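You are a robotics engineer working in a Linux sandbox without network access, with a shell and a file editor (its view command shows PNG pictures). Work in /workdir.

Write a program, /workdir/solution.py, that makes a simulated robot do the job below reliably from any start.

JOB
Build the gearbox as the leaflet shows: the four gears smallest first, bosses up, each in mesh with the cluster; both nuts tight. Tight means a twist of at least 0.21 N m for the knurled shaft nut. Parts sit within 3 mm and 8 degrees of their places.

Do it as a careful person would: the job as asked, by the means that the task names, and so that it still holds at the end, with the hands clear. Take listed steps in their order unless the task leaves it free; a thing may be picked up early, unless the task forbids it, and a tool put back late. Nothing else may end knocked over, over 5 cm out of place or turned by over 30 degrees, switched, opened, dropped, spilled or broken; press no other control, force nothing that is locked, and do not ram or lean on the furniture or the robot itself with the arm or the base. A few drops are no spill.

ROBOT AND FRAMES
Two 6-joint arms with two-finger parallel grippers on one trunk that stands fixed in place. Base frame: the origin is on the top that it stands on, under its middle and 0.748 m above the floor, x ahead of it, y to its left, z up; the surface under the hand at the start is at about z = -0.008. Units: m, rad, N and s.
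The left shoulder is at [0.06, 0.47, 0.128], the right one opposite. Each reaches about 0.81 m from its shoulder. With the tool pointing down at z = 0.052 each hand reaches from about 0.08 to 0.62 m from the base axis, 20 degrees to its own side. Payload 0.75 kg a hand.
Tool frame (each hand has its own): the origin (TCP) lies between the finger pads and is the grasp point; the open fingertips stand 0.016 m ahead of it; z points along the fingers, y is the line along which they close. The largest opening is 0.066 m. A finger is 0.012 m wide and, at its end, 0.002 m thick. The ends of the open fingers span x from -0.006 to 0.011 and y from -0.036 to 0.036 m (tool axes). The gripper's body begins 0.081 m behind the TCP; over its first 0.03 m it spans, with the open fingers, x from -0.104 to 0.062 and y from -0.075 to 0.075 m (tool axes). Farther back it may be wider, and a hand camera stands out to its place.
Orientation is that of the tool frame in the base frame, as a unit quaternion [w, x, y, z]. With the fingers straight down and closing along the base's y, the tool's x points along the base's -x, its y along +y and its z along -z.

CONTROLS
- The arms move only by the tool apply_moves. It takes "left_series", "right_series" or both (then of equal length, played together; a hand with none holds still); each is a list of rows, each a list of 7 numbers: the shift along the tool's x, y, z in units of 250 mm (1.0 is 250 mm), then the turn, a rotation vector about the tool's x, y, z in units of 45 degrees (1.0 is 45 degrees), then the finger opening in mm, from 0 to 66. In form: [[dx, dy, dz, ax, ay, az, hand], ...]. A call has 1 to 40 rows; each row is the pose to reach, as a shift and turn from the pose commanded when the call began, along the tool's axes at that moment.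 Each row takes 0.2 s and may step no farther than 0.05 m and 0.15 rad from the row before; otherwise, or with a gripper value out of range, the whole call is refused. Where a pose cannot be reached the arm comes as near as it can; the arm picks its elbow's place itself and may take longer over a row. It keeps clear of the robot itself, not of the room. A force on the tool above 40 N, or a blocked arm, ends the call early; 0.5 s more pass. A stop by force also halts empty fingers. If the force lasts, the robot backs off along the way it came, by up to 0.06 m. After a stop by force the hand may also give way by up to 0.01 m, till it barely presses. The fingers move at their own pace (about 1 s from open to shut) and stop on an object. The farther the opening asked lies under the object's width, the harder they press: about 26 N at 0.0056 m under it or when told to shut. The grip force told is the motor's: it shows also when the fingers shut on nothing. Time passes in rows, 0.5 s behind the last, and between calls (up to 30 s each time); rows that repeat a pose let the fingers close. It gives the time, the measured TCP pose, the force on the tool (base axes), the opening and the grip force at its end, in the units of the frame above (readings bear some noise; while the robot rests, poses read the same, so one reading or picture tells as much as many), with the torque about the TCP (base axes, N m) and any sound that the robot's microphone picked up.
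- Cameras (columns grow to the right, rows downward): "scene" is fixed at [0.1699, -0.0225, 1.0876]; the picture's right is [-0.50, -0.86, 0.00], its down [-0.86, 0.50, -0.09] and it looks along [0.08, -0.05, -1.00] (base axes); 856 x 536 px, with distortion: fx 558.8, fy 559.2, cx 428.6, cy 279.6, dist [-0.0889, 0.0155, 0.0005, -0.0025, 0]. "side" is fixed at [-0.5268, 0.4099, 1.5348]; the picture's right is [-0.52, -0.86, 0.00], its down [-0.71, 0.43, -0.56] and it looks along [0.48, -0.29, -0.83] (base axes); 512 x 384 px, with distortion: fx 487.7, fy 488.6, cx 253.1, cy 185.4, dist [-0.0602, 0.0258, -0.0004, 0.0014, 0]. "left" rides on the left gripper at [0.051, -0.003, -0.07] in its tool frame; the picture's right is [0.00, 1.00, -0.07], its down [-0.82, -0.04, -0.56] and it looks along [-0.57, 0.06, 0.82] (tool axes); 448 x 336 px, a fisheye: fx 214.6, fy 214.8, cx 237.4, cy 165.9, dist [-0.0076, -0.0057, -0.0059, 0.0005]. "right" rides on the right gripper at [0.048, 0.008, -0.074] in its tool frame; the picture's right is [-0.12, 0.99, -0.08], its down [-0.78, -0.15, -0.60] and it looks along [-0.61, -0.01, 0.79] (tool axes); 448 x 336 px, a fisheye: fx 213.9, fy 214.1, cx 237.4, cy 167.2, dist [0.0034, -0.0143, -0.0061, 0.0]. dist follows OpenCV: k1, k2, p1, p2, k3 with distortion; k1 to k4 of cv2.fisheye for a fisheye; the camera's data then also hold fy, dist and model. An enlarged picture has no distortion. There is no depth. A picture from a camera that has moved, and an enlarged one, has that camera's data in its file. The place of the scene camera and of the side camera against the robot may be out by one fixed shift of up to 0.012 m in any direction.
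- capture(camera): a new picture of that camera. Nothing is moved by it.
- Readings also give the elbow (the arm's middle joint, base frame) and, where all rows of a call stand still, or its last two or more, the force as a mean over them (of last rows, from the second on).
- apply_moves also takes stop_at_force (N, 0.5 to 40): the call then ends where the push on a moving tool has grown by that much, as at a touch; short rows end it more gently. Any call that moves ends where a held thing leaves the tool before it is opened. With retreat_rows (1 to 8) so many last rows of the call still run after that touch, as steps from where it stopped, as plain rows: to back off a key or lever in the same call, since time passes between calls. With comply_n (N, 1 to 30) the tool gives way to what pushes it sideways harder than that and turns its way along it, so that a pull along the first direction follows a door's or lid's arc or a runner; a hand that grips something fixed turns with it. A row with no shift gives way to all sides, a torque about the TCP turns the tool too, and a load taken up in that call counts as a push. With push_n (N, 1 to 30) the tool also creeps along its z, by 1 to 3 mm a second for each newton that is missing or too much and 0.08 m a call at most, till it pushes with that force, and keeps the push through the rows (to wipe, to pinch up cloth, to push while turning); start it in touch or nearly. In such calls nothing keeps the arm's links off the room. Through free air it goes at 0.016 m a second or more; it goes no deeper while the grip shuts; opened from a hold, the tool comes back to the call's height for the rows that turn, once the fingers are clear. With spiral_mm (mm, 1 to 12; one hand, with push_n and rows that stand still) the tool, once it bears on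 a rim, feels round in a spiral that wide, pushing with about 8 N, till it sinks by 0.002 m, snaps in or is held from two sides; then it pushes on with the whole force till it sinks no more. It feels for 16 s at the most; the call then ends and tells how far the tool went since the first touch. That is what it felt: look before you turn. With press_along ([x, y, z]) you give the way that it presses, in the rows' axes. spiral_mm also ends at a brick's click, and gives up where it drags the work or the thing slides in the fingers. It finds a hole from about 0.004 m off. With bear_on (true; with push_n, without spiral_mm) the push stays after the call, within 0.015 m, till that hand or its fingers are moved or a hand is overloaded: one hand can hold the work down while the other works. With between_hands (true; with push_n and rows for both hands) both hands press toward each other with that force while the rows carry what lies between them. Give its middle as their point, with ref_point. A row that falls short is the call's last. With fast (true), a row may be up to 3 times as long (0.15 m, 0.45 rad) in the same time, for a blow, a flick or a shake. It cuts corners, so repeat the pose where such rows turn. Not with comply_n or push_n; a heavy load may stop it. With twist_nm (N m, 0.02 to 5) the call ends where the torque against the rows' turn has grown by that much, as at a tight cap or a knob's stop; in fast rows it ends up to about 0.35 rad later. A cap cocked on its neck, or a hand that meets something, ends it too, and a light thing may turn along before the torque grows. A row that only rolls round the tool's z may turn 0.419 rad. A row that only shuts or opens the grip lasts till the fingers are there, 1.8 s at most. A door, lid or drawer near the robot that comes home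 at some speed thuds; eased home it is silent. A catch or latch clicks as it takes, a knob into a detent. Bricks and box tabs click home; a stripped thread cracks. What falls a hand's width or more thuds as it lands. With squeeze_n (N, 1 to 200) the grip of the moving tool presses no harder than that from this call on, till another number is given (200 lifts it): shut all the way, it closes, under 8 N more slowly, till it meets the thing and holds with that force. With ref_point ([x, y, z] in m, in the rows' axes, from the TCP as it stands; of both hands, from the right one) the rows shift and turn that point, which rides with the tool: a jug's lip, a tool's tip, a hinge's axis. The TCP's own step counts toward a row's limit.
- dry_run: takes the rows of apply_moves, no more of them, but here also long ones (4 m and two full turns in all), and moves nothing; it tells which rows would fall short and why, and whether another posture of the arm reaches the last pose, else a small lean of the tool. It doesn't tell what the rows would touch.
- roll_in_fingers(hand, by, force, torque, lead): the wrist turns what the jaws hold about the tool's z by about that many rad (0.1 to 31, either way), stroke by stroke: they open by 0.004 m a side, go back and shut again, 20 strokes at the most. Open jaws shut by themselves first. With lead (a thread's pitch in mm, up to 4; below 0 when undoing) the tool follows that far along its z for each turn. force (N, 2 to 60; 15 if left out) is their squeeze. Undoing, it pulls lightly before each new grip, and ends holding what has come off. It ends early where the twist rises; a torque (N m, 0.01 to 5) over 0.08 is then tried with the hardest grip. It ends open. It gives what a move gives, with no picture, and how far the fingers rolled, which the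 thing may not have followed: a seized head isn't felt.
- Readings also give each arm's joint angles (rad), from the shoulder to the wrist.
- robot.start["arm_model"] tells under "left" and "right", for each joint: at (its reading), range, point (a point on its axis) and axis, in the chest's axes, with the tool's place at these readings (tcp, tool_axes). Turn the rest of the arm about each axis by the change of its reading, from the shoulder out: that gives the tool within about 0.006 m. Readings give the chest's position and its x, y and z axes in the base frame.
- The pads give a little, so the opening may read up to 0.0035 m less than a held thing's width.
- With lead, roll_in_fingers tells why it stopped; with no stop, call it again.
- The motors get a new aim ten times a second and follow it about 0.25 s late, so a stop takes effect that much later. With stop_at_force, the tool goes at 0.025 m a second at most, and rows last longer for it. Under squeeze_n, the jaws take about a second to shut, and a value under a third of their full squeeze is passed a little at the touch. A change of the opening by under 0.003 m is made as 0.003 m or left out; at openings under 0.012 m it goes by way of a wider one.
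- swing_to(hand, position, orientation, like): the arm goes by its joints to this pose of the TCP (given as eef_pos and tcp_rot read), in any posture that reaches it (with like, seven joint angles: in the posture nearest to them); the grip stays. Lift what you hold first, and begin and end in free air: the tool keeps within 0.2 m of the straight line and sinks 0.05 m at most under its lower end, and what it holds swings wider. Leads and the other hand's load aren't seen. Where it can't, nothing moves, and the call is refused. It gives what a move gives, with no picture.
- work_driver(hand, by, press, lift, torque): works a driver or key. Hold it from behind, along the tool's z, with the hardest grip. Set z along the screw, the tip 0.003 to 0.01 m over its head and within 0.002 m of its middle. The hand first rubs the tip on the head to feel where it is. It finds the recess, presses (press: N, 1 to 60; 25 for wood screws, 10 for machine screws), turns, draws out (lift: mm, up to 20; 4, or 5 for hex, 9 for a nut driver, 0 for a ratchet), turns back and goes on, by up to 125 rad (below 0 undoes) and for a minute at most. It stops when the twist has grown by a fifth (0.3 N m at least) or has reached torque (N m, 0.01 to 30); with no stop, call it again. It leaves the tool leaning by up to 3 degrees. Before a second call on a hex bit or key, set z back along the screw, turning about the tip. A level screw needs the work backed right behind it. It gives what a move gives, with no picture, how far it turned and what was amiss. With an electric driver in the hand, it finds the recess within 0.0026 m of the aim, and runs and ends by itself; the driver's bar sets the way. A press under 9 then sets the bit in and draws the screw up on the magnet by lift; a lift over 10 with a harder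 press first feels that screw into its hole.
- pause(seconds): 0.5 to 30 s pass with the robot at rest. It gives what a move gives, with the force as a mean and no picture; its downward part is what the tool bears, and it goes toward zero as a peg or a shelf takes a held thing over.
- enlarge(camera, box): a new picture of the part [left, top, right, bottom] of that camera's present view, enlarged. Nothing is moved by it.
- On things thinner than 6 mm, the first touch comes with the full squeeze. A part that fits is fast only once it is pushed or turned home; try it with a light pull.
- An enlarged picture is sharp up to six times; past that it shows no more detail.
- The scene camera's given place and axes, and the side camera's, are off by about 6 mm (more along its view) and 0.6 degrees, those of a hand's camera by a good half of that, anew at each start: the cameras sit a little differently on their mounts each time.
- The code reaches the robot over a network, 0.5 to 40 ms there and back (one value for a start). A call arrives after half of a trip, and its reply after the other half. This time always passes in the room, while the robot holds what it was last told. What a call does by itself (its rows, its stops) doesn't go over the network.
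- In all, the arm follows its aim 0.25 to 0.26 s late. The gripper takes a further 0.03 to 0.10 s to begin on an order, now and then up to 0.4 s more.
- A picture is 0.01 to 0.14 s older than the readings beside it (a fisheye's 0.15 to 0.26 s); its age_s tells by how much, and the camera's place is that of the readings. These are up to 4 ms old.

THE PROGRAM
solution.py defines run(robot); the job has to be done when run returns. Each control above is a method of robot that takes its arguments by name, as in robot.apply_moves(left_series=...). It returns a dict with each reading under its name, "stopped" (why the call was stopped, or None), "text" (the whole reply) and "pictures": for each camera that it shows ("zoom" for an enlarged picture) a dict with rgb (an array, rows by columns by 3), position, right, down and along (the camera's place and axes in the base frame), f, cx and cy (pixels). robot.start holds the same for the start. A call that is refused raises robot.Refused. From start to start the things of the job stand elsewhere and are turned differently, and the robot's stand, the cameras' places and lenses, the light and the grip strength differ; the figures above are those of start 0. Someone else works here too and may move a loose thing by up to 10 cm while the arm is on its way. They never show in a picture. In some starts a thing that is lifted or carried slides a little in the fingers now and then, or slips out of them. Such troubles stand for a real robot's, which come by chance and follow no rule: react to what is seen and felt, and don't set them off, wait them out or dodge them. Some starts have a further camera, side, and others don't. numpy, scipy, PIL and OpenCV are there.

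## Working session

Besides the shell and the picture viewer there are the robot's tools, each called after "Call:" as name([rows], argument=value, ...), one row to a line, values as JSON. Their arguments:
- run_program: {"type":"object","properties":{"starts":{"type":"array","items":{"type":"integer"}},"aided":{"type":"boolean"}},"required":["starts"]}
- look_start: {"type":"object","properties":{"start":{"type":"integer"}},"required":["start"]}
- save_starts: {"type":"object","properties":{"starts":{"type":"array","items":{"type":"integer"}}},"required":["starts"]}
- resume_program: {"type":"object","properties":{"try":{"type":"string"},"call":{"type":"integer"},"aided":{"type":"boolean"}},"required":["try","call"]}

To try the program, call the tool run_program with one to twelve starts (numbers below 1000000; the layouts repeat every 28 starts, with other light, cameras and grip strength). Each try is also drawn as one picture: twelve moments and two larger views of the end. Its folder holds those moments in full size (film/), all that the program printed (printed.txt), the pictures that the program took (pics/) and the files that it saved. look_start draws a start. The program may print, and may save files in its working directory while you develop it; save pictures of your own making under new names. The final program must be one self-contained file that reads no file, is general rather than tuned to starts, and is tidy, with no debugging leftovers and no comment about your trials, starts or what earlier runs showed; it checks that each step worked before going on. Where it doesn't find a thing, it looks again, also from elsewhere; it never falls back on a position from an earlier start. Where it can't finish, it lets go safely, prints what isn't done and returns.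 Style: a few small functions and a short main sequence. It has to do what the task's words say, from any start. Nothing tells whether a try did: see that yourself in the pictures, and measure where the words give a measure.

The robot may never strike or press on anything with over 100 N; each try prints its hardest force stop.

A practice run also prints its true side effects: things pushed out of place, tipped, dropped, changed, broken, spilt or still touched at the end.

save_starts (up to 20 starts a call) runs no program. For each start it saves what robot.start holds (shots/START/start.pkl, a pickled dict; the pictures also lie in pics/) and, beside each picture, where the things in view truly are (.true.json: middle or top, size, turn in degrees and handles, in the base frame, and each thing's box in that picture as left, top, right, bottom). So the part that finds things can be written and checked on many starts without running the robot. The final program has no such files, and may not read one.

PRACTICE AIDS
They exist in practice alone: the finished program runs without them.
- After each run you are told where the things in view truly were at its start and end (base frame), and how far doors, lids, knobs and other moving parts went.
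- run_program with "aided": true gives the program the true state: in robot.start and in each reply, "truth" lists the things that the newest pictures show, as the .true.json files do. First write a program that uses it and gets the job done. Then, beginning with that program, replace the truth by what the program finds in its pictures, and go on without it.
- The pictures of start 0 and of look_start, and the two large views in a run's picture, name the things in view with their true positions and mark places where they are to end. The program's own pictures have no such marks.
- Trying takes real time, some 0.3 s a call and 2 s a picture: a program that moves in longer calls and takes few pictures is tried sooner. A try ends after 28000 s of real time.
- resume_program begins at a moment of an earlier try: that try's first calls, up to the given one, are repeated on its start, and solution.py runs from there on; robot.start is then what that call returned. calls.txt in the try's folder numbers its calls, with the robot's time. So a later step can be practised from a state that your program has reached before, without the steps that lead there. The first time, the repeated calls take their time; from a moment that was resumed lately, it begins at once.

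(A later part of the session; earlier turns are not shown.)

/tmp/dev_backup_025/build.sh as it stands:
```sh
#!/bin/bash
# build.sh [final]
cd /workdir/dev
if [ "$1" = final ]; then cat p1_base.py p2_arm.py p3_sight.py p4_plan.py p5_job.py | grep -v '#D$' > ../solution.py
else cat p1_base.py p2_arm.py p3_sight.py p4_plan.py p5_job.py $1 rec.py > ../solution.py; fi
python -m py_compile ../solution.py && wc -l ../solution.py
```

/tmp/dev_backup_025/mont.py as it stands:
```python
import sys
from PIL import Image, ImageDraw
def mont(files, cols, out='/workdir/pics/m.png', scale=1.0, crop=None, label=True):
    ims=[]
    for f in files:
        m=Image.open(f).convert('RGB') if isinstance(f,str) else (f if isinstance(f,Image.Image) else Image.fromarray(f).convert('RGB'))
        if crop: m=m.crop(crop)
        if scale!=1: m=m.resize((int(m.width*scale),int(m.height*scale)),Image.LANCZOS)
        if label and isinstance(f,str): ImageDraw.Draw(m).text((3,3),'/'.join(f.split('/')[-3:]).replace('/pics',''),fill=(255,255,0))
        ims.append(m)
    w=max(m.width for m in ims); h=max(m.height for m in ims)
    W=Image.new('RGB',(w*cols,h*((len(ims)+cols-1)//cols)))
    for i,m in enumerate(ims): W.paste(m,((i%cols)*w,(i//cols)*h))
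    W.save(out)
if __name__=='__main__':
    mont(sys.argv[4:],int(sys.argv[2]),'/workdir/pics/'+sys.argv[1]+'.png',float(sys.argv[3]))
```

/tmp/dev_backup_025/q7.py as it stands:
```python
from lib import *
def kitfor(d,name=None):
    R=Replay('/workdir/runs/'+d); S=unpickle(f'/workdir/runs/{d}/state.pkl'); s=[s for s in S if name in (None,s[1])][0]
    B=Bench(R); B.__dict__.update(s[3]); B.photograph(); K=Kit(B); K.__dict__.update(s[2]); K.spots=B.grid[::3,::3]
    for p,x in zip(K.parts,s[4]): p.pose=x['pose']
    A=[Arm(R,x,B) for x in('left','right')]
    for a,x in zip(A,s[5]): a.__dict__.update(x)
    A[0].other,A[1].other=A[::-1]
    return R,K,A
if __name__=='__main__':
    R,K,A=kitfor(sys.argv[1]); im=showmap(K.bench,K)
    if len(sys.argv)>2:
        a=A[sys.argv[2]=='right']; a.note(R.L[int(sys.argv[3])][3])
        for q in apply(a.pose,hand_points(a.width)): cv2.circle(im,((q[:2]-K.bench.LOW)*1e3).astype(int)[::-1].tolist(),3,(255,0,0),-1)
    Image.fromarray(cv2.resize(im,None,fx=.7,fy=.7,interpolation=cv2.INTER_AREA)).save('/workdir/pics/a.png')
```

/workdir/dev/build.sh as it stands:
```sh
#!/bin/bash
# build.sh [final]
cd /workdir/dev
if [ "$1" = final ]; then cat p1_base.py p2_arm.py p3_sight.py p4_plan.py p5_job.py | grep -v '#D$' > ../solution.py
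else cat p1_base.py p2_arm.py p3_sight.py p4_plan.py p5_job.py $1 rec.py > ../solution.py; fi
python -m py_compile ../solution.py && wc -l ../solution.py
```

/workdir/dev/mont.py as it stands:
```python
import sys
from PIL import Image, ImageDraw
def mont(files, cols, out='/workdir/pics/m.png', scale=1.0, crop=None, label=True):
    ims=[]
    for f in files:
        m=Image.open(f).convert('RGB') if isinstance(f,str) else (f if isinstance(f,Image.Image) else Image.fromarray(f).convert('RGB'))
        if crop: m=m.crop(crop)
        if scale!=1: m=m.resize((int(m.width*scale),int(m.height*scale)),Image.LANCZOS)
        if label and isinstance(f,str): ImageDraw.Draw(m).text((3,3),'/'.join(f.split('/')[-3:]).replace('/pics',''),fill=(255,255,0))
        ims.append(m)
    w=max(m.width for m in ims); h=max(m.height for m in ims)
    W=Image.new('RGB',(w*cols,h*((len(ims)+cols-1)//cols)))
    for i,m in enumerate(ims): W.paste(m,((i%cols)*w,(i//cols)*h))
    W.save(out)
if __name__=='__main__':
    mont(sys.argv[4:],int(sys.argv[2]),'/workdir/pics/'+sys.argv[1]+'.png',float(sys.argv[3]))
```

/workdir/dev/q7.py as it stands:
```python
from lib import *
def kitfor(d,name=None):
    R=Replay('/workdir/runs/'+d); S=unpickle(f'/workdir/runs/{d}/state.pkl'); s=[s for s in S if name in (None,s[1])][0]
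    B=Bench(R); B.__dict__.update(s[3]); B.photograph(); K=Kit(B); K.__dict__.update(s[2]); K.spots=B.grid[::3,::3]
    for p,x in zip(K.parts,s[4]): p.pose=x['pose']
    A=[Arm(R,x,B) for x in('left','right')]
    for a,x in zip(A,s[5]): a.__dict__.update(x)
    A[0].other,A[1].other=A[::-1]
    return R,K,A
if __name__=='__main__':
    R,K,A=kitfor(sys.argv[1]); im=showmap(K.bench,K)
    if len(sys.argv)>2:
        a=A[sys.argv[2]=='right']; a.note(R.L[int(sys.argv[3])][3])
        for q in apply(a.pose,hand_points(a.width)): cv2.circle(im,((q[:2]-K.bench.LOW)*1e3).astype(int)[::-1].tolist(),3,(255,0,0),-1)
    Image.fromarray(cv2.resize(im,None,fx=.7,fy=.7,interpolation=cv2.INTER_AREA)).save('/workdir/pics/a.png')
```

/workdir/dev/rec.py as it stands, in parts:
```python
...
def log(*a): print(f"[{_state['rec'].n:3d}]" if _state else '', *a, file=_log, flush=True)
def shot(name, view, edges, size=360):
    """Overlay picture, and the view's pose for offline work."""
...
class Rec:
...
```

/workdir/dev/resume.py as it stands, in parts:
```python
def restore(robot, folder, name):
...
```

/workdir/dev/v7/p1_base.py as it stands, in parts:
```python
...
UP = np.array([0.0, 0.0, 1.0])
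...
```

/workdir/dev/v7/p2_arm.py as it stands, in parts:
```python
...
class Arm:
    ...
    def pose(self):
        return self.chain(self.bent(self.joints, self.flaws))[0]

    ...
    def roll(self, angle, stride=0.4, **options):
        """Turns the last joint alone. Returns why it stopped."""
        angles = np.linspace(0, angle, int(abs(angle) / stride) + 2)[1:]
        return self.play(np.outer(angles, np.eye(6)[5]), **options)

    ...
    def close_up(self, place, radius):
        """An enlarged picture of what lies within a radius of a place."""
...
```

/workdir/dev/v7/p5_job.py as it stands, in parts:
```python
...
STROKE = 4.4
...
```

```bash
cd /workdir/runs/045_start131; python ../../dev/mont.py a 2 1.0 ov/1822_examine0.jpg ov/1825_inspect.jpg ov/1853_fallen1.jpg ov/1876_fallen1.jpg; cd ../../dev; cp ../pics/a.png /tmp/b.png; python q7.py 045_start131; cat lib.py | head -60
```

```text
import pickle, sys, time
from util import *
import os
for _f in ('p1_base.py','p2_arm.py','p3_sight.py','p4_plan.py','p5_job.py'):
    if os.path.exists('/workdir/dev/'+_f): exec(compile(open('/workdir/dev/'+_f).read(),_f,'exec'))
np.set_printoptions(precision=2, suppress=True, linewidth=200)
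def oldview(d):
    v=View.__new__(View); v.colour=np.exp(d['colour'])-12; v.focal=np.ones(2)*d['focal']; v.centre=d['centre']; v.pose=d['pose']; v.lens=None; return v
def loadv(s):
    V,SP,z=pickle.load(open(f'views_{s}.pkl','rb')); return [(t,oldview(d)) for t,d in V],z
def overlay(v,pts,size=440,margin=12,col=(0,255,0)):
    p=v.project(pts.reshape(-1,3)); c=(p.min(0)+p.max(0))/2; h=min((p.max(0)-p.min(0)).max()/2+margin,max(v.size)*.6); k=size/2/h
    im=cv2.warpAffine(v.colour,np.array([[k,0,size/2-k*c[0]],[0,k,size/2-k*c[1]]]),(size,size),flags=cv2.INTER_CUBIC).clip(0,255).astype(np.uint8)
    for q in ((p-c)*k+size/2): cv2.circle(im,tuple((q*16).astype(int).tolist()),14,col,-1,cv2.LINE_AA,4)
    return im
SH={'bronze washer':WASHER,'black shim':SHIM,'spacer collar':COLLAR,'knurled shaft nut':NUT,'stepped gear cluster':CLUSTER,'bearing bridge':BRIDGE,'smallest gear':gear(37),'small gear':gear(41),'large gear':gear(45),'largest gear':gear(48)}
def log(*a): print(*a)
def bench_from(d,z=None,tiles=None):
    R=Replay('/workdir/runs/'+d); B=Bench(R); B.z=-.008 if z is None else z; B.photograph(); return R,B
def showmap(B,K=None):
    im=np.clip(np.exp(B.colour)-12,0,255).astype(np.uint8).copy()
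    if K is not None:
        for m,c in ((K.to_clutter,(0,255,255)),(K.to_tall,(255,0,255))):
            for q in cv2.findContours(np.uint8(m<=0),cv2.RETR_LIST,cv2.CHAIN_APPROX_NONE)[0]: cv2.polylines(im,[q*K.CELL],True,c)
        for p in K.parts:
            if p.pose is not None:
                q=((meet_level(B.view.pose[:3,3],p.pose[:3,3]+UP*min(p.shape.height,14)*K.unit-B.view.pose[:3,3],B.z)[:2]-B.LOW)*1e3).astype(int)[::-1].tolist()
                cv2.circle(im,q,int(p.shape.radius+6),(0,255,0),2); cv2.putText(im,p.name,(q[0]+20,q[1]-15),0,.6,(255,255,0),2)
    return im
def unpickle(f):
    L=[]; f=open(f,'rb')
    while True:
        try: L.append(pickle.load(f))
        except Exception: return L
def shots(d,name):
    """(call, view, checkpoint) of the overlay pictures of that name."""
    R=Replay('/workdir/runs/'+d); S=unpickle(f'/workdir/runs/{d}/state.pkl')
    for n,nm,pose in unpickle(f'/workdir/runs/{d}/views.pkl'):
        if nm==name:
            v=View(next(iter(R.get(n)['pictures'].values()))); v.pose=pose
            yield n,v,[s for s in S if s[0]<n][-1]
```

View /tmp/b.png

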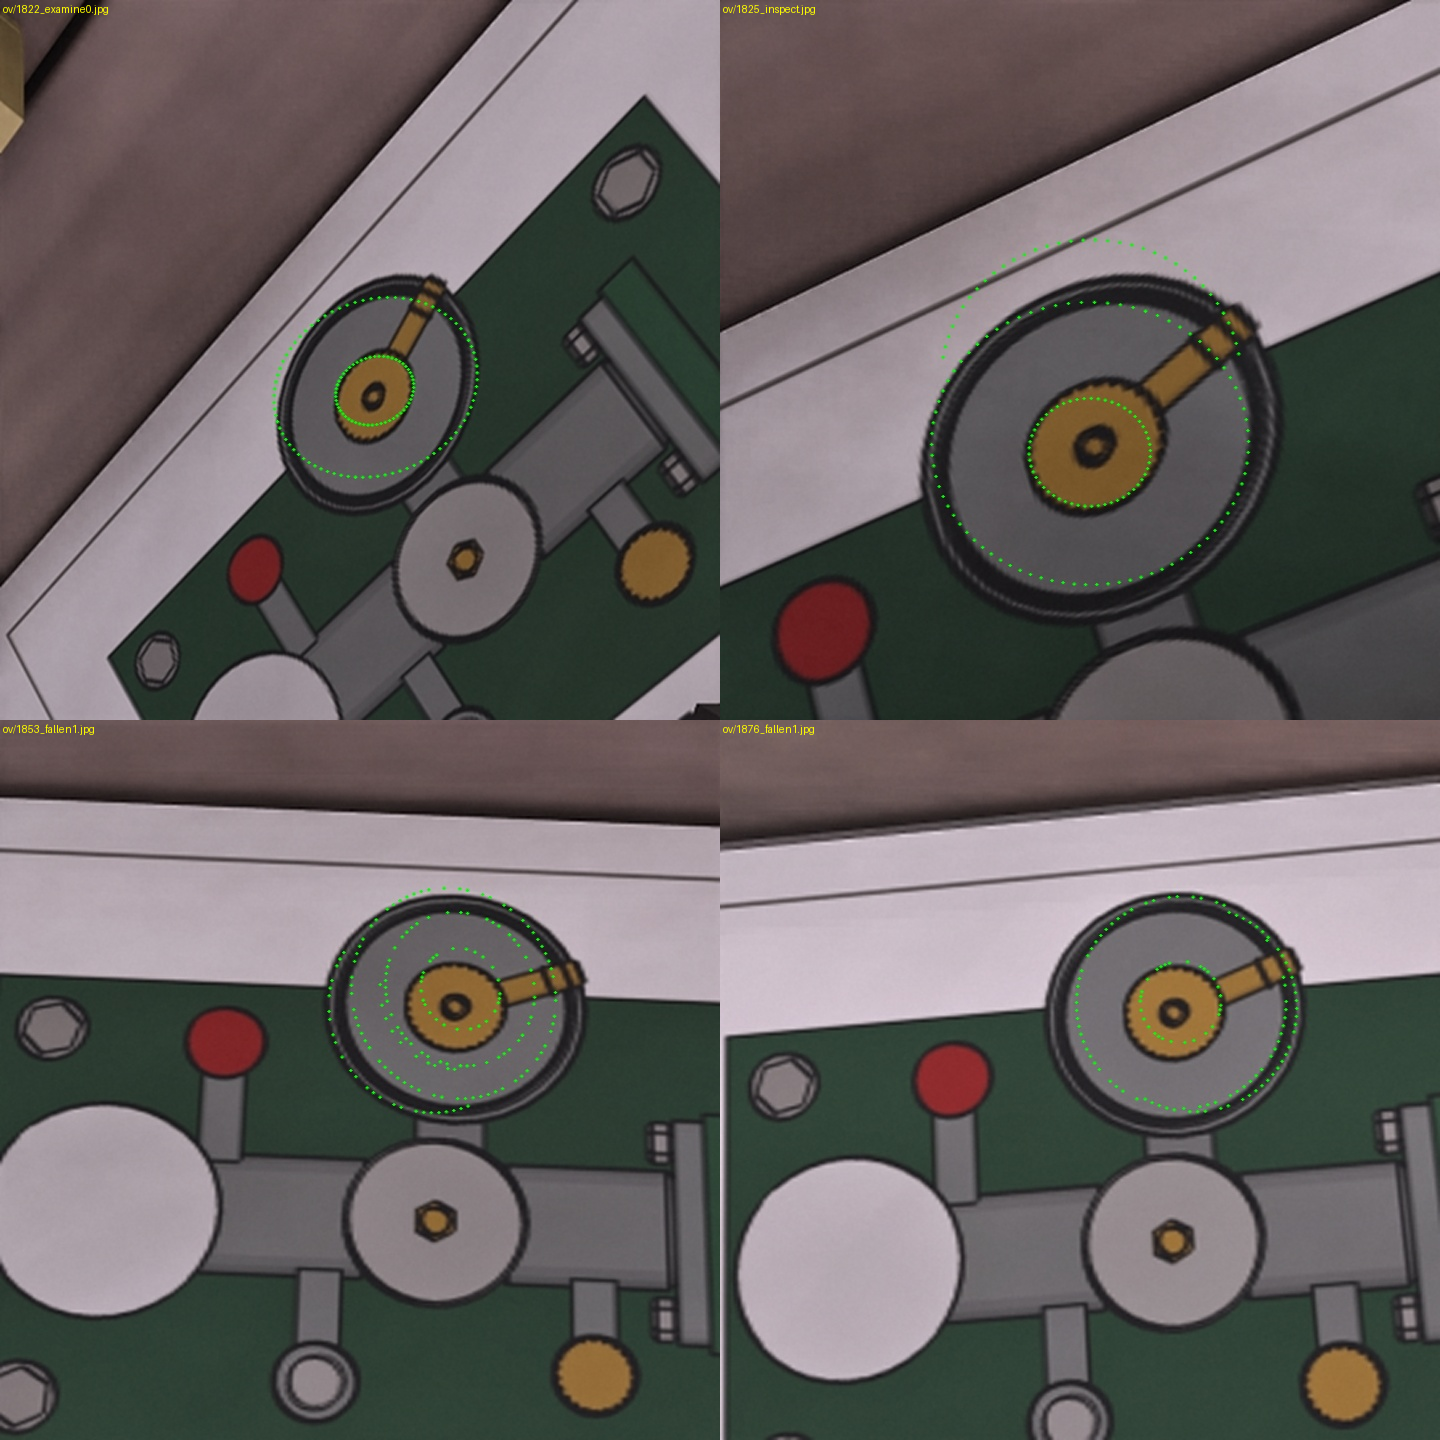

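View /workdir/pics/a.png

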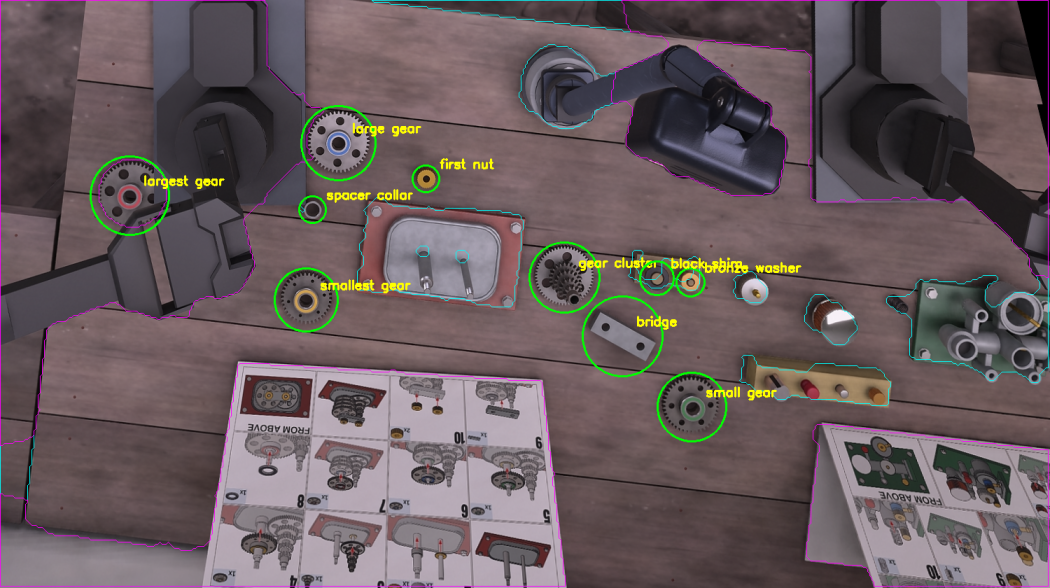

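```bash
cd /workdir/dev; python q34.py 045_start94 | cut -c1-200; tail -32 ../runs/045_start94/log.txt | cut -c1-170; python q34.py 045_start97 | cut -c1-200
```

```text
##### 045_start94
98 wash L0 |d1 1.6/10 seat-0.8
130 coll R0 |d1 2.2/1 SB:'it does not go on i
165 coll R0 |d5 1.5/1 SB:'it does not go on i
200 coll R0 |d2 0.4/3 SB:'it does not go on i
229 coll R0 |d0 0.8/7 seat-3.0
257 clus L0 |d3 0.3/8 c89 c88 seat-0.5
305 gear L0  |d1 0.2/6 c7 c6 c6 seat-4.1 SB:'it is off its seat, seat-4.0 SB:'it is off its seat, seat-3.9 SB:'it is off its seat, seat-3.9 SB:'it is off its seat, seat-3.8 SB:'it is off its seat, sea
[355]   on shaft 0.52 
[355]   seat 0.52 [ 0.3 -0.4 -3.9]
[355] SETBACK 'it is off its seat, and too low to be gripped') [array([223.9, -23.2, 180.1])]
[358]   plate [0.2 0.6 0.6] 
[360]   on shaft 0.52 
[360]   seat 0.52 [ 0.3 -0.4 -3.9]
[360] SETBACK 'it is off its seat, and too low to be gripped') [array([223.4, -22.9, 181.4])]
[363]   plate [0.4 0.8 0.7] 
[365]   on shaft 0.52 
[365]   seat 0.52 [ 0.3 -0.4 -3.8]
[365] SETBACK 'it is off its seat, and too low to be gripped') [array([223.1, -24.1, 179.5])]
[368]   plate [0.4 0.6 0.9] 
[370]   on shaft 0.52 
[370]   seat 0.52 [ 0.3 -0.4 -3.9]
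[370] SETBACK 'it is off its seat, and too low to be gripped') [array([223.3, -23.6, 180.7])]
[373]   plate [0.3 0.6 0.7] 
[375]   on shaft 0.52 
[375]   seat 0.52 [ 0.3 -0.4 -3.9]
[375] SETBACK 'it is off its seat, and too low to be gripped') [array([223.6, -23.2, 180.8])]
[378]   plate [0.3 0.7 0.8] 
[380]   on shaft 0.51 
[380]   seat 0.51 [ 0.3 -0.4 -4. ]
[380] SETBACK 'it is off its seat, and too low to be gripped') [array([224.8, -22.1, 180.4])]
[383]   plate [0.2 0.6 0.9] 
[385]   on shaft 0.52 
[385]   seat 0.52 [ 0.3 -0.4 -4. ]
[385] SETBACK 'it is off its seat, and too low to be gripped') [array([225.2, -22.2, 177.5])]
[388]   plate [0.6 0.7 0.7] 
[390]   on shaft 0.51 
[390]   seat 0.51 [ 0.6 -0.7 -2.6]
[390] SETBACK 'it is off its seat, and too low to be gripped') [array([225.7, -22.8, 180.9])]
[391] END ['smallest gear', 'small gear', 'large gear', 'largest gear', 'black shim', 'bridge', 'first nut', 'second nut'] 582.8 433 MB
##### 045_start97
252 wash L20 |d4 0.1/9 seat-1.5
291 coll R10 |d0 0.4/9 seat-1.9
321 clus L30 |d0 0.9/8 c93 c93 c93 seat-0.2
362 gear R30 |d5 0.6/8 seat-2.4
413 gear R0 |d1 3.1/3 c49 c48 c48 seat-1.6
459 gear R0 |d6 0.7/8 c6 c5 c4 c4 c4 c4 seat-0.7
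508 gear R0 |d0 1.6/6 c4 seat-0.7
536 shim R30 |d5 0.5/8 seat0.9 seat-1.1
636 brid R0 |d1 0.4/7 c8 seat0.0
663 nut R20 relay
676 nut R0  |d1 1.7/0 c13 SB:'it is not on its sh SB:'it is nowhere to be SB:'it is nowhere to be SB:'it is nowhere to be SB:'it is nowhere to be SB:'it is nowhere to be SB:'it is nowhere to be SB:'it
```

```bash
cd /workdir/dev; ./L 045_start97 676 730 170 | head -50; ./L 045_start94 130 256 150 | grep -v descend | head -50; ./L 045_start94 305 346 150 | grep -v descend
```

```text
[676] plan first nut 0 (0 0) right [ 0.   0.  83.3 56.1] None
[679]   inspect 0.65 [-1.   2.9] 
[679]   rivals ['47:0.18', '51:0.02', '43:0.18', '13.5:0.29', '50:0.18', '13.8:0.66', '39:0.18']
[679]   hub 0.011
[681]    descend 0 [-0.5 -1.6  0.5]
[682]    descend 0 [ 0.9 -0.  -0.4]
[682]   at grip [ 0.8 -0.  -0.4]
[687]   depth [-1.3 -2.4]
[687]   held 0.49 w -2.2 [ 1.6  0.6 -0.7] 
[687]   hub 0.012
[689]   plate [ 0.5  0.2 -0. ] 
[690]    descend 0 [ 1.2  0.1 -1.2]
[692]    descend 1 [-0.2 -0.1 -0.5]
[693]   enter [ 0.9  1.5 -0.4] 0.72
[694]   sink 6 [ 0.7  1.8 12.8] caught
[695]   hop [ 0.   0.5 10.8]
[698]    .. apply_moves {'heard': 'thud, thud, thud, thud'}
[699]    .. apply_moves {'heard': 'thud, thud'}
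[701]   plate [-0.1 -0.2 -0.5] 
[703]   on shaft 0.06 
[703]   on shaft 0.29 
[703] SETBACK 'it is not on its shaft') [array([ 241.6, -200.8,  188.5])]
[713]   newcomer 0.25 [ 333.  -203.     2.7]
[722]   fallen 0.26 90 [ 327.3 -189.6   24.1] ['', '', '']
[722]   newcomer 0.18 [ 339.  -161.     2.7]
[722]   newcomer 0.18 [ 291.  -218.     2.7]
[722]   candidate 0.41 [ 331.  -228.     2.7]
[130]   on shaft 0.54 
[130]   seat 0.54 [-0.4 -0.3 -0.8]
[130] ===== spacer collar 226.9
[130] plan spacer collar 11 (4 6) right [  0.    0.  167.7  64.6] None
[135]   inspect 0.75 [ 0.  -0.1] 
[135]   rivals ['47:0.39', '50:0.39', '43:0.39', '51:0.02', '39:0.39', '13.5:0.81', '13.8:0.36']
[144]   at grip [-1.1 -0.4 -1.2]
[149]   depth [-2.6 -2.6]
[149]   held 0.61 w -1.4 [ 0.5  0.  -1.2] 
[151]   plate [0.2 0.4 0.2] 
[158]   enter [ 0.7  2.1 -1. ] 0.86
[159] SETBACK 'it does not go on its shaft') [array([269.1, -32.8, 155.9])]
[165] plan spacer collar 6 (0 6) right [ 0.   0.  62.2 64.6] None
[168]   inspect 0.83 [2.3 1.4] 
[168]   rivals ['47:0.45', '50:0.45', '43:0.45', '51:0.03', '39:0.45', '13.5:0.87', '13.8:0.51']
[173]   at grip [0.2 0.4 1.4]
[178]   depth [0.7 0.1]
[178]   held 0.64 w -1.5 [0.4 0.2 2.1] 
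[180]   plate [ 0.2  0.4 -0. ] 
[193]   enter [-0.2  1.5 -1.3] 0.85
[194] SETBACK 'it does not go on its shaft') [array([268.2, -32.5, 158.8])]
[200] plan spacer collar 6 (0 6) right [ 0.   0.  62.2 64.6] None
[203]   inspect 0.83 [2.6 0.7] 
[203]   rivals ['47:0.46', '50:0.46', '43:0.46', '51:0.03', '39:0.46', '13.5:0.87', '13.8:0.52']
[208]   at grip [-0.2 -0.3  0.5]
[213]   depth [0.5 0.3]
[213]   held 0.63 w -1.3 [ 0.3 -0.2  1. ] 
[215]   plate [ 0.2  0.5 -0. ] 
[222]   enter [ 0.4  0.  -2.9] 0.85
[223] SETBACK 'it does not go on its shaft') [array([268.9, -33.3, 154.6])]
[229] plan spacer collar 6 (0 6) right [ 0.   0.  62.2 64.6] None
[232]   inspect 0.84 [-0.6 -1. ] 
[232]   rivals ['47:0.45', '50:0.45', '43:0.45', '51:0.04', '39:0.45', '13.5:0.87', '13.8:0.52']
[235]   at grip [-1.1 -0.2 -1.6]
[240]   depth [ 0.6 -0.1]
[240]   held 0.64 w -1.1 [-0.2 -0.1 -0.7] 
[242]   plate [ 0.3  0.4 -1.2] 
[245]   enter [ 0.   0.8 -7.4] 0.85
[246]   sink 65 [-0.2  0.3 65.8] 
[247]   sink 55 [-0.4  0.6 54.3] 
[248]   sink 43 [-0.5  1.2 43.5] 
[249]   sink 32 [-0.8  1.2 33. ] 
[250]   sink 22 [-1.1  0.5 22.9] 
[255]   plate [0.6 0.1 1.1] 
[305]   on shaft 0.49 
[305]   seat 0.49 [-0.4 -0.3 -0.5]
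[305] ===== smallest gear 483.8
[305] plan smallest gear 34 (0 33) left [  0.    0.  -13.9  67.2] None
[308]   inspect 0.75 [-0.2  0. ] 
[311]   at grip [ 0.3 -0.6  0.4]
[316]   depth [0.7 1. ]
[316]   held 0.75 w -1.0 [0.2 0.2 0.6] 
[318]   plate [ 0.1  0.6 -0.5] 
[327]   enter [-0.1  0.2 -5.7] 0.95
[328]   sink 54 [-0.4  0.2 49.9] 
[329]   sink 39 [-0.3  0.3 36.3] 
[330]   sink 25 [-0.3 -0.1 25.8] 
[331]   sink 15 [-0.3  0.1 15.6] 
[332]   sink 5 [-0.2 -0.9  6.9] 
[333]   sink -1 [-0.1 -1.   6.7] caught
[334]   hop [-0.1 -0.8  6.4]
[335]   sink -1 [-0.1 -0.8  6.4] caught
[336]   hop [-0.1 -0.8  6.4]
[337]   sink -1 [-0.1 -0.8  6.4] caught
[338]   hop [-0.4 -0.7  1.6]
[343]   plate [0.3 0.9 0.9] 
[345]   on shaft 0.51 
[345]   seat 0.51 [ 0.3 -0.4 -4.1]
[345] SETBACK 'it is off its seat, and too low to be gripped') [array([225.8, -22.7, 182. ])]
```

```bash
cd /workdir/dev; cat > q45.py <<'E'
import re,glob,sys
nums=lambda s:[float(x) for x in re.findall(r'-?\d+\.\d*',s)]
rows=[]
for f in sorted(glob.glob('/workdir/runs/0[34]*/log.txt')):
    if int(f.split('/')[-2][:3])<33: continue
    cur=None; name=''
    for l in open(f):
        if ']' not in l or not l.startswith('['): continue
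        n=l[1:l.index(']')].strip(); t=l[l.index(']')+1:].strip()
        if t.startswith('plan'): name=t
        if 'nut' not in name: continue
        if t.startswith('held'): h=t
        if t.startswith('enter'): x=nums(t); cur=[f.split('/')[-2],n,'e%.1f/%.1f'%((x[0]**2+x[1]**2)**.5,x[2]+13)]
        if cur is None: continue
        if t.startswith('sink'): cur.append('s%.1f'%nums(t)[2])
        if t.startswith('hop'): cur.append('h%.1f'%nums(t)[2])
        if 'torque grew' in t: cur.append('tq')
        if t.startswith('SETBACK'): cur.append('SB '+t[8:35]); rows.append(cur); cur=None
        elif t.startswith('seat'): cur.append('seat%.1f'%nums(t)[3]); rows.append(cur); cur=None
plain=[r for r in rows if len([x for x in r if x!='tq'])==4 and r[-1][0]=='s']
print(len(plain),sorted(float(r[2].split('/')[1]) for r in plain))
print(sorted(float(r[-1][4:]) for r in plain))
for r in rows:
    if r not in plain: print(' '.join(r))
E
python q45.py
```

```text
56 [6.7, 7.2, 7.3, 7.4, 7.7, 7.8, 7.9, 8.0, 8.0, 8.1, 8.1, 8.2, 8.2, 8.2, 8.2, 8.3, 8.3, 8.3, 8.5, 8.6, 8.7, 8.9, 8.9, 8.9, 9.0, 9.2, 9.2, 9.4, 9.4, 9.5, 9.5, 9.6, 9.6, 9.7, 9.7, 9.8, 9.8, 9.8, 9.9, 10.0, 10.1, 10.2, 10.2, 10.3, 10.3, 10.3, 10.3, 10.5, 10.5, 10.5, 10.6, 10.6, 10.6, 10.6, 10.7, 10.8]
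[6.9, 7.1, 7.3, 7.4, 7.5, 7.6, 7.7, 7.7, 7.8, 7.9, 7.9, 8.0, 8.2, 8.2, 8.2, 8.2, 8.3, 8.4, 8.4, 8.4, 8.5, 8.5, 8.6, 8.6, 8.6, 8.6, 8.7, 8.7, 8.8, 8.8, 8.9, 8.9, 8.9, 9.0, 9.0, 9.1, 9.2, 9.2, 9.2, 9.2, 9.2, 9.2, 9.3, 9.3, 9.3, 9.4, 9.4, 9.5, 9.5, 9.7, 9.7, 9.7, 10.0, 10.1, 10.1, 10.7]
039_start107 929 e0.7/10.7 s11.1 h11.1 s11.0 seat10.7
039_start58 546 e0.5/11.2 s10.8 h10.9 s10.8 h10.8 s10.9 h11.0 s10.9 h11.0 s10.9 h11.1 s11.0 h10.9 s10.8 h10.8 s10.7 h10.7 s10.7 h10.6 s10.5 seat9.5
039_start65 622 e0.2/12.7 s12.7 h8.4 seat7.1
039_start88 673 e1.2/13.0 s13.2 h7.7 seat6.7
040_start69 1249 e1.7/11.8 s12.1 h8.0 seat6.4
040_start71 679 e0.1/10.8 s10.7 h11.2 s10.9 h13.8 s10.9 h11.0 s11.0 h13.5 s10.8 h10.7 seat9.5
040_start72 666 e0.3/13.1 s13.0 h10.1 seat10.7
040_start73 603 e1.5/11.6 s11.4 h8.3 seat9.0
042_start74 165 e0.0/12.0 s11.7 h11.9 s11.9 h13.0 s11.7 h11.5 s11.5 h11.6 s11.4 h11.4 s11.4 h11.4 s11.4 h11.1 s11.1 h11.1 s11.1 h11.2 s11.2 h11.2 s11.3 h11.3 s11.3 h11.3 s11.3 h11.3 s11.2 h11.2 SB it catches on its shaft [ar
043_start105 1561 e0.9/11.8 s12.0 h6.8 seat6.5
043_start80 1271 e2.1/13.9 s14.0 h14.0 s13.9 h10.2 seat9.0
043_start92 833 e0.4/11.8 s12.0 h12.0 s12.0 h12.0 s11.9 h12.1 s11.8 h12.0 s11.8 h11.9 s11.8 h11.7 s11.5 h11.6 s11.5 h11.6 s11.5 h11.7 s11.6 h11.7 s11.5 h11.6 s11.5 h11.5 s11.3 h11.3 s11.2 h11.1 SB 'it catches on its shaft') 
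043_start92 886 e0.2/11.3 s11.5 h11.6 s11.6 h11.3 s11.2 h11.3 s11.2 h11.2 s11.1 h11.1 s11.1 h11.0 s11.0 h11.0 s11.0 h11.0 s11.0 h10.9 s10.9 h10.9 s10.8 seat9.6
044_start113 831 e0.6/12.9 s12.6 h8.5 seat8.3
044_start86 572 e0.3/10.9 s10.7 h10.6 seat8.6
044_start86 668 e1.1/11.7 s11.5 h11.5 s11.5 h15.4 s15.3 h11.9 s11.8 h12.0 s11.8 h11.9 s11.8 h11.7 seat9.8
044_start90 1020 e0.4/13.4 s13.7 h12.4 s9.1 seat8.7
044_start90 1115 e0.9/13.5 s13.9 h9.1 seat7.9
045_start100 554 e0.9/11.1 s11.0 h11.1 s11.1 h11.1 seat10.7
045_start131 1716 e1.7/12.0 s11.8 h8.0 seat8.8
045_start97 693 e1.7/12.6 s12.8 h10.8 SB 'it is not on its shaft') [
045_start99 720 e0.4/11.2 s11.1 h11.0 s11.0 h11.2 s11.1 h11.2 seat10.0
```

```bash
cd /workdir/dev; cat > q46.py <<'E'
import re,glob,sys,numpy as np
from collections import defaultdict
nums=lambda s:[float(x) for x in re.findall(r'-?\d+\.\d*',s)]
D=defaultdict(list)
for f in sorted(glob.glob('/workdir/runs/0[34]*/log.txt')):
    if int(f.split('/')[-2][:3])<39: continue
    name=None; last=None; side=''; sk=np.nan
    for l in open(f):
        if ']' not in l or not l.startswith('['): continue
        t=l[l.index(']')+1:].strip()
        if t.startswith('=====') or t.startswith('END'):
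            if name and last: D[name,side].append(last+[sk])
            name=' '.join(t.split()[1:-1]); last=None
        if t.startswith('plan'): side='L' if 'left' in t else 'R'
        if t.startswith(('sink','hop')): sk=nums(t)[2]
        if t.startswith('seat'): last=nums(t)
for k,v in sorted(D.items()):
    v=np.array(v); print(k,len(v),'z mean %.1f sd %.1f [%.1f %.1f]'%(v[:,3].mean(),v[:,3].std(),v[:,3].min(),v[:,3].max()),'lat max %.1f'%np.hypot(v[:,1],v[:,2]).max(),'sink mean %.1f sd %.1f [%.1f %.1f]'%(v[:,4].mean(),v[:,4].std(),v[:,4].min(),v[:,4].max()))
E
python q46.py; cat resume.py; cat exp16.py
```

```text
('black shim', 'L') 22 z mean -0.6 sd 0.7 [-1.9 0.7] lat max 0.8 sink mean 7.3 sd 1.6 [3.4 11.0]
('black shim', 'R') 16 z mean -0.9 sd 0.9 [-2.2 1.7] lat max 1.1 sink mean 7.0 sd 2.6 [2.8 12.3]
('bridge', 'L') 19 z mean -0.2 sd 0.5 [-0.9 0.7] lat max 1.2 sink mean 0.8 sd 1.6 [-2.0 3.8]
('bridge', 'R') 19 z mean -0.6 sd 0.8 [-1.7 0.8] lat max 1.2 sink mean 0.8 sd 0.8 [-0.4 2.5]
('bronze washer', 'L') 39 z mean -1.5 sd 1.1 [-3.6 0.7] lat max 1.1 sink mean 29.4 sd 2.5 [25.2 33.8]
('bronze washer', 'R') 1 z mean 0.0 sd 0.0 [0.0 0.0] lat max 0.0 sink mean 32.6 sd 0.0 [32.6 32.6]
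('first nut', 'L') 4 z mean 0.1 sd 0.6 [-0.7 0.9] lat max 0.3 sink mean 4.4 sd 4.4 [-0.4 9.1]
('first nut', 'R') 33 z mean -0.2 sd 0.4 [-1.0 1.6] lat max 0.6 sink mean 2.3 sd 3.3 [-2.0 10.8]
('gear cluster', 'L') 31 z mean -0.0 sd 0.8 [-1.2 1.9] lat max 1.1 sink mean 1.5 sd 1.2 [-0.9 4.5]
('gear cluster', 'R') 9 z mean 0.1 sd 0.6 [-0.8 1.3] lat max 0.7 sink mean 10.7 sd 29.1 [-0.5 92.9]
('large gear', 'L') 2 z mean -0.3 sd 0.6 [-0.9 0.3] lat max 0.6 sink mean 0.8 sd 0.1 [0.7 0.9]
('large gear', 'R') 36 z mean -0.4 sd 0.5 [-1.4 0.6] lat max 0.6 sink mean 0.7 sd 1.0 [-1.6 2.1]
('largest gear', 'L') 5 z mean -0.7 sd 0.6 [-1.7 0.0] lat max 0.8 sink mean 0.2 sd 1.3 [-1.7 1.8]
('largest gear', 'R') 33 z mean -0.1 sd 0.3 [-0.8 0.8] lat max 0.9 sink mean 0.5 sd 0.9 [-1.9 1.9]
('second nut', 'L') 9 z mean 0.3 sd 0.3 [0.0 0.7] lat max 0.3 sink mean 2.5 sd 3.9 [-1.6 9.1]
('second nut', 'R') 26 z mean 0.4 sd 0.6 [-1.6 1.8] lat max 0.8 sink mean 5.4 sd 4.8 [-2.0 11.7]
('small gear', 'L') 4 z mean -0.7 sd 0.4 [-1.2 0.0] lat max 0.5 sink mean 1.4 sd 0.4 [1.0 2.0]
('small gear', 'R') 34 z mean -0.3 sd 0.5 [-1.6 0.5] lat max 0.8 sink mean 0.6 sd 1.0 [-2.1 2.2]
('smallest gear', 'L') 4 z mean -1.2 sd 0.9 [-2.6 0.0] lat max 1.2 sink mean 1.2 sd 0.7 [0.1 1.7]
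('smallest gear', 'R') 35 z mean -0.6 sd 0.7 [-2.4 0.4] lat max 0.9 sink mean 0.9 sd 1.3 [-1.1 3.7]
('spacer collar', 'L') 1 z mean -0.6 sd 0.0 [-0.6 -0.6] lat max 0.5 sink mean 21.5 sd 0.0 [21.5 21.5]
('spacer collar', 'R') 39 z mean -1.7 sd 0.7 [-3.0 -0.3] lat max 1.1 sink mean 21.4 sd 1.9 [16.0 24.3]

def restore(robot, folder, name):
    import pickle
    from PIL import Image
    folder = '/workdir/runs/' + folder
    first = pickle.load(open(folder + '/calls.pkl', 'rb'))[3]
    for c, p in first['pictures'].items():
        p['rgb'] = np.array(Image.open(f'{folder}/pics/000_{c}.png').convert('RGB'))
    now, robot.start = robot.start, first
    f = open(folder + '/state.pkl', 'rb')
    while True:
        n, nm, K, B, P, A = pickle.load(f)
        if nm == name: break
    bench = Bench(robot); bench.__dict__.update(B)
    arms = [Arm(robot, side, bench) for side in ('left', 'right')]
    arms[0].other, arms[1].other = arms[::-1]
    bench.colour = None; kit = Kit(bench); kit.__dict__.update(K); kit.spots = level_grid(bench.LOW, bench.HIGH, bench.z, MM)[::3, ::3]
    for p, d in zip(kit.parts, P): p.__dict__.update({k: v for k, v in d.items() if k in ('pose', 'secured')})
    now = robot.pause(seconds=0.5)
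    for a, d in zip(arms, A):
        a.__dict__.update(d); a.note(now); a.opening = 0 if now[f'{a.side}_finger_force'] > 5 else a.width
        a.parked = abs(a.pose[1, 3]) > 0.65
    return kit, arms


def run(robot):
    robot = Rec(robot)
    kit, arms = restore(robot, '040_start74', 'first nut')
    for arm in arms: arm.park()
    for p in kit.parts[:-2]: p.threaded = True
    kit.bench.photograph(); kit.first_colour = kit.bench.colour; kit.map_clutter()
    for part in kit.parts[-2:]:
        persevere(advance, kit, arms, part)
    withdraw(arms)
```

```bash
cd /workdir/dev; cat rec.py | head -70; sed -n 690,700p ../runs/045_start97/calls.txt | cut -c1-160; cat > exp17.py <<'E'


def run(robot):
    robot = Rec(robot)
    kit, arms = restore(robot, '045_start97', 'first nut')
    arm = arms[1]
    def truth():
        r = robot.capture(camera='right')
        print([t for t in r['truth'] if 'nut' in str(t.get('name')) or 'bridge' in str(t.get('name'))])
    view = arm.close_up(arm.pose[:3, 3] - UP * 0.012, 0.035); shot('now', view, None); truth()
    print(arm.pose[:3, 3], arm.width, arm.rolled)
    arm.roll(STROKE / 2 - max(0, arm.rolled), 0.25, twist_nm=0.15)
    view = arm.close_up(arm.pose[:3, 3] - UP * 0.012, 0.035); shot('rolled', view, None); truth()
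    print(arm.pose[:3, 3], arm.width, arm.rolled)
E

```

```text
# ---- development recorder ----
import pickle as _pk, time as _tm, os as _os
np.set_printoptions(precision=1, suppress=True, linewidth=200)
_log = open('log.txt', 'w'); _state = {}
def log(*a): print(f"[{_state['rec'].n:3d}]" if _state else '', *a, file=_log, flush=True)
def shot(name, view, edges, size=360):
    """Overlay picture, and the view's pose for offline work."""
    _os.makedirs('ov', exist_ok=True); n = _state['rec'].n
    p = view.project(edges.mean(1)); k = size / max(view.size)
    im = cv2.resize(view.colour, None, fx=k * 2, fy=k * 2, interpolation=cv2.INTER_CUBIC).clip(0, 255).astype(np.uint8)
    for q in np.clip((p + .5) * k * 2 - .5, -99, 9999): cv2.circle(im, tuple((q * 16).astype(int).tolist()), 16, (0, 255, 0), -1, cv2.LINE_AA, 4)
    cv2.imwrite(f'ov/{n:04d}_{name}.jpg', im[..., ::-1])
    with open('views.pkl', 'ab') as f: _pk.dump((n, name, view.pose), f)
    return ''
def checkpoint(name, kit, arms):
    log('=====', name, _state['rec'].clock)
    plain = lambda o: {k: v for k, v in o.__dict__.items() if isinstance(v, (float, int, bool, str, type(None))) or isinstance(v, np.ndarray) and v.size < 5e5}
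    with open('state.pkl', 'ab') as f: _pk.dump((_state['rec'].n, name, plain(kit), plain(kit.bench), [plain(p) for p in kit.parts], [plain(a) for a in arms]), f)
class Rec:
    def __init__(s, robot):
        s._r, s.start, s.Refused, s.n, s.clock = robot, robot.start, robot.Refused, 0, 0
        s._f = open('calls.pkl', 'wb'); s._dump('start', {}, robot.start, 0); _state['rec'] = s
    def _dump(s, name, kw, r, dt):
        r = dict(r); r['pictures'] = {c: {k: v for k, v in p.items() if k != 'rgb'} for c, p in r.get('pictures', {}).items()}
        _pk.dump((s.n, name, kw, r, dt), s._f); s._f.flush()
    def __getattr__(s, name):
        def call(**kw):
            t = _tm.time(); s.n += 1
            try: r = getattr(s._r, name)(**kw)
            except s.Refused as e:
                s._dump(name, kw, {'refused': str(e)}, 0); log('REFUSED', name, e); raise
            s._dump(name, kw, r, _tm.time() - t); s.last = r; s.clock = r.get('clock', s.clock)
            odd = {k: v for k, v in r.items() if v is not None and not k.startswith(('left_', 'right_', 'left joints', 'right joints', 'chest', 'text', 'pict', 'truth', 'clock', 'taken')) and 'times' not in k and not k.startswith(('stops so', 'stopped in'))}
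            if odd and name != 'dry_run': log('   ..', name, odd)
            return r
        return call
690 756.5 s apply_moves
691 757.5 s apply_moves
692 758.4 s apply_moves
693 759.5 s apply_moves
694 760.7 s apply_moves
695 764.6 s apply_moves
696 767.0 s apply_moves
697 768.1 s apply_moves
698 769.0 s apply_moves
699 774.8 s apply_moves
700 775.9 s pause
```

```bash
cd /workdir/dev; sed -i "s/, view, None)/, view, loop(0, 1))/" exp17.py; cat ed.py; cat > /tmp/e.py <<'E'
import sys; sys.path.insert(0,'/workdir/dev')
from ed import *
E
./build.sh "resume.py exp17.py"
```

```text
def sub(f,a,b,n=1):
    s=open(f).read(); assert s.count(a)>=1,(f,a); assert n==0 or s.count(a)==n,(f,a,s.count(a)); open(f,'w').write(s.replace(a,b))
def between(f,a,b,new):
    s=open(f).read(); i=s.index(a); j=s.index(b,i+1) if b else len(s); open(f,'w').write(s[:i]+new+s[j:])
1829 ../solution.py
```

Call:
resume_program(try="045_start97", call=695, aided=true)

```text
start 97: the program ran to its end; ended at 770 s after 8 calls; force stops 0; side effects: gb nut is still touched; picture: runs/046_start97/film.png
truly, at the start (base frame, m): bronze washer middle [0.221, 0.214, 0.036], turned -85.0 degrees; spacer collar middle [0.374, -0.138, 0.006], turned 49.0 degrees; black shim middle [0.225, 0.165, 0.036], turned -85.0 degrees; stepped gear cluster middle [0.361, 0.176, 0.041], turned -108.0 degrees; smallest gear middle [0.079, 0.176, 0.008], turned -5.0 degrees; small gear middle [0.094, -0.281, 0.008], turned 174.0 degrees; large gear middle [0.207, -0.36, 0.008], turned 39.0 degrees; largest gear middle [0.339, -0.501, 0.008], turned 74.0 degrees; bearing bridge middle [0.131, 0.0, 0.005], turned -122.0 degrees; knurled shaft nut middle [0.248, -0.496, 0.006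], turned 25.0 degrees; knurled shaft nut middle [0.185, -0.224, 0.006], turned -99.0 degrees; leaflet middle [0.587, -0.118, 0.133], turned -91.0 degrees; knurled tower cap middle [0.252, 0.301, 0.015], turned -127.0 degrees; throttle slide middle [0.337, 0.346, 0.04], turned -60.0 degrees; red choke plunger middle [0.331, 0.398, 0.036], turned -85.0 degrees; orange air filter middle [0.203, 0.384, 0.024], turned -87.0 degrees
truly, at the end (base frame, m): bronze washer middle [0.261, -0.099, 0.022], turned -69.0 degrees; spacer collar middle [0.267, -0.158, 0.027], turned 76.0 degrees; black shim middle [0.267, -0.158, 0.106], turned -102.0 degrees; stepped gear cluster middle [0.262, -0.099, 0.065], turned -129.0 degrees; smallest gear middle [0.267, -0.158, 0.043], turned -39.0 degrees; small gear middle [0.266, -0.158, 0.06], turned 155.0 degrees; large gear middle [0.267, -0.157, 0.078], turned 33.0 degrees; largest gear middle [0.267, -0.157, 0.095], turned 141.0 degrees; bearing bridge middle [0.265, -0.128, 0.113], turned -85.0 degrees; knurled shaft nut middle [0.248, -0.496, 0.006], turned 25.0 degrees; knurled shaft nut middle [0.268, -0.159, 0.136], turned -179.0 degrees; leaflet middle [0.587, -0.118, 0.133], turned -91.0 degrees; float chamber lid middle [0.241, 0.828, 0.006], turned -85.0 degrees; blue fuel union middle [0.304, 0.857, 0.005], turned 125.0 degrees; slide spring middle [0.279, 0.533, 0.011], turned -37.0 degrees; brass main jet middle [0.323, 0.502, 0.03], turned -85.0 degrees
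[{'name': 'bearing bridge', 'centre': [0.265, -0.128, 0.113], 'size': [0.094, 0.031, 0.012], 'yaw': -85.0, 'tilt': 0, 'foot_top_z': [0.107, 0.119]}, {'name': 'knurled shaft nut', 'centre': [0.248, -0.496, 0.006], 'size': [0.027, 0.027, 0.014], 'yaw': 25.0, 'tilt': 0, 'foot_top_z': [-0.001, 0.013]}, {'name': 'knurled shaft nut', 'centre': [0.268, -0.157, 0.136], 'size': [0.027, 0.027, 0.014], 'yaw': -54.0, 'tilt': 13, 'foot_top_z': [0.125, 0.146]}]
[ 0.3 -0.2  0.2] 0.0243 0.020132511437323544
[{'name': 'bearing bridge', 'centre': [0.265, -0.128, 0.113], 'size': [0.094, 0.031, 0.012], 'yaw': -85.0, 'tilt': 0, 'foot_top_z': [0.107, 0.119]}, {'name': 'knurled shaft nut', 'centre': [0.248, -0.496, 0.006], 'size': [0.027, 0.027, 0.014], 'yaw': 25.0, 'tilt': 0, 'foot_top_z': [-0.001, 0.013]}, {'name': 'knurled shaft nut', 'centre': [0.268, -0.159, 0.136], 'size': [0.027, 0.027, 0.014], 'yaw': -179.0, 'tilt': 14, 'foot_top_z': [0.125, 0.147]}]
[ 0.3 -0.2  0.2] 0.0243 2.196399675797355
```

```bash
cd /workdir/runs/046_start97; ls ov; python ../../dev/mont.py a 3 0.6 ../045_start97/ov/0687_held.jpg ov/*now.jpg ov/*rolled.jpg; cat ../../dev/q32.py | head -40
```

```text
0003_now.jpg
0007_rolled.jpg
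from lib import *
import re,glob
nums=lambda s:[float(x) for x in re.findall(r'-?\d+\.\d*',s)]
shape={p.name:p.shape for p in leaflet_order()}
R=[]
for pre in ('023','024','025','033','034'):
  for d in sorted(glob.glob('/workdir/runs/'+pre+'*')):
    if not os.path.exists(d+'/state.pkl'): continue
    C={c[0]:c for c in unpickle(d+'/calls.pkl')}; S=unpickle(d+'/state.pkl')[0]; V={(n,nm):p for n,nm,p in unpickle(d+'/views.pkl')}
    K=Kit.__new__(Kit); K.__dict__.update(S[2]); A={a['side']:a for a in S[5]}; g0=None
    txt=open(d+'/log.txt').read(); slips='left the tool' in txt
    for l in txt.splitlines():
        if ']' not in l: continue
        n=int(l[1:l.index(']')]); t=l[l.index(']')+1:].strip()
        if t.startswith('plan'): name=re.sub(r' \d+ \(.*','',t[5:]); a=nums(t[t.index('['):]); side='left' if 'left' in t else 'right'; g0=None
        if t.startswith('at grip') and n+1 in C:
            g0=np.array(nums(t)); creep=(np.array(C[n+1][3][side+'_eef_pos'])-C[n][3][side+'_eef_pos'])*1e3
        if t.startswith('held') and g0 is not None:
            h=np.array(nums(t[t.index('['):])); sh=shape[name]
            arm=A[side]; pose=V[n,'held']@inv(arm['bracket']@twist(arm['flaws'][12:])); g=Grip(None,a[0]*DEG,0,a[3]*DEG); up=frame(turn=UP*g.yaw)
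            meant=pose@inv(g.tool(K,sh,up))@up; top=UP*sh.height*K.unit
            ray=top-apply(inv(meant),V[n,'held'][:3,3]); dist=norm(ray); ray/=dist; across=np.cross([0,1,0],ray); across/=-norm(across)
            P=twist(np.r_[h[:3]*MM,np.r_[h[3:],0,0,0][:3]*DEG]); hh=(apply(P,top)-top)*1e3
            r=hh-(g0-creep)@frame(turn=UP*a[2]*DEG)[:3,:3]
            R.append((d.split('/')[-1],n,name,side,a[0],slips,r@ray,r@across,r[1],creep[2],np.degrees(np.arccos(-ray[2])),dist*1e3)); g0=None
pickle.dump(R,open('q32.pkl','wb'))
```

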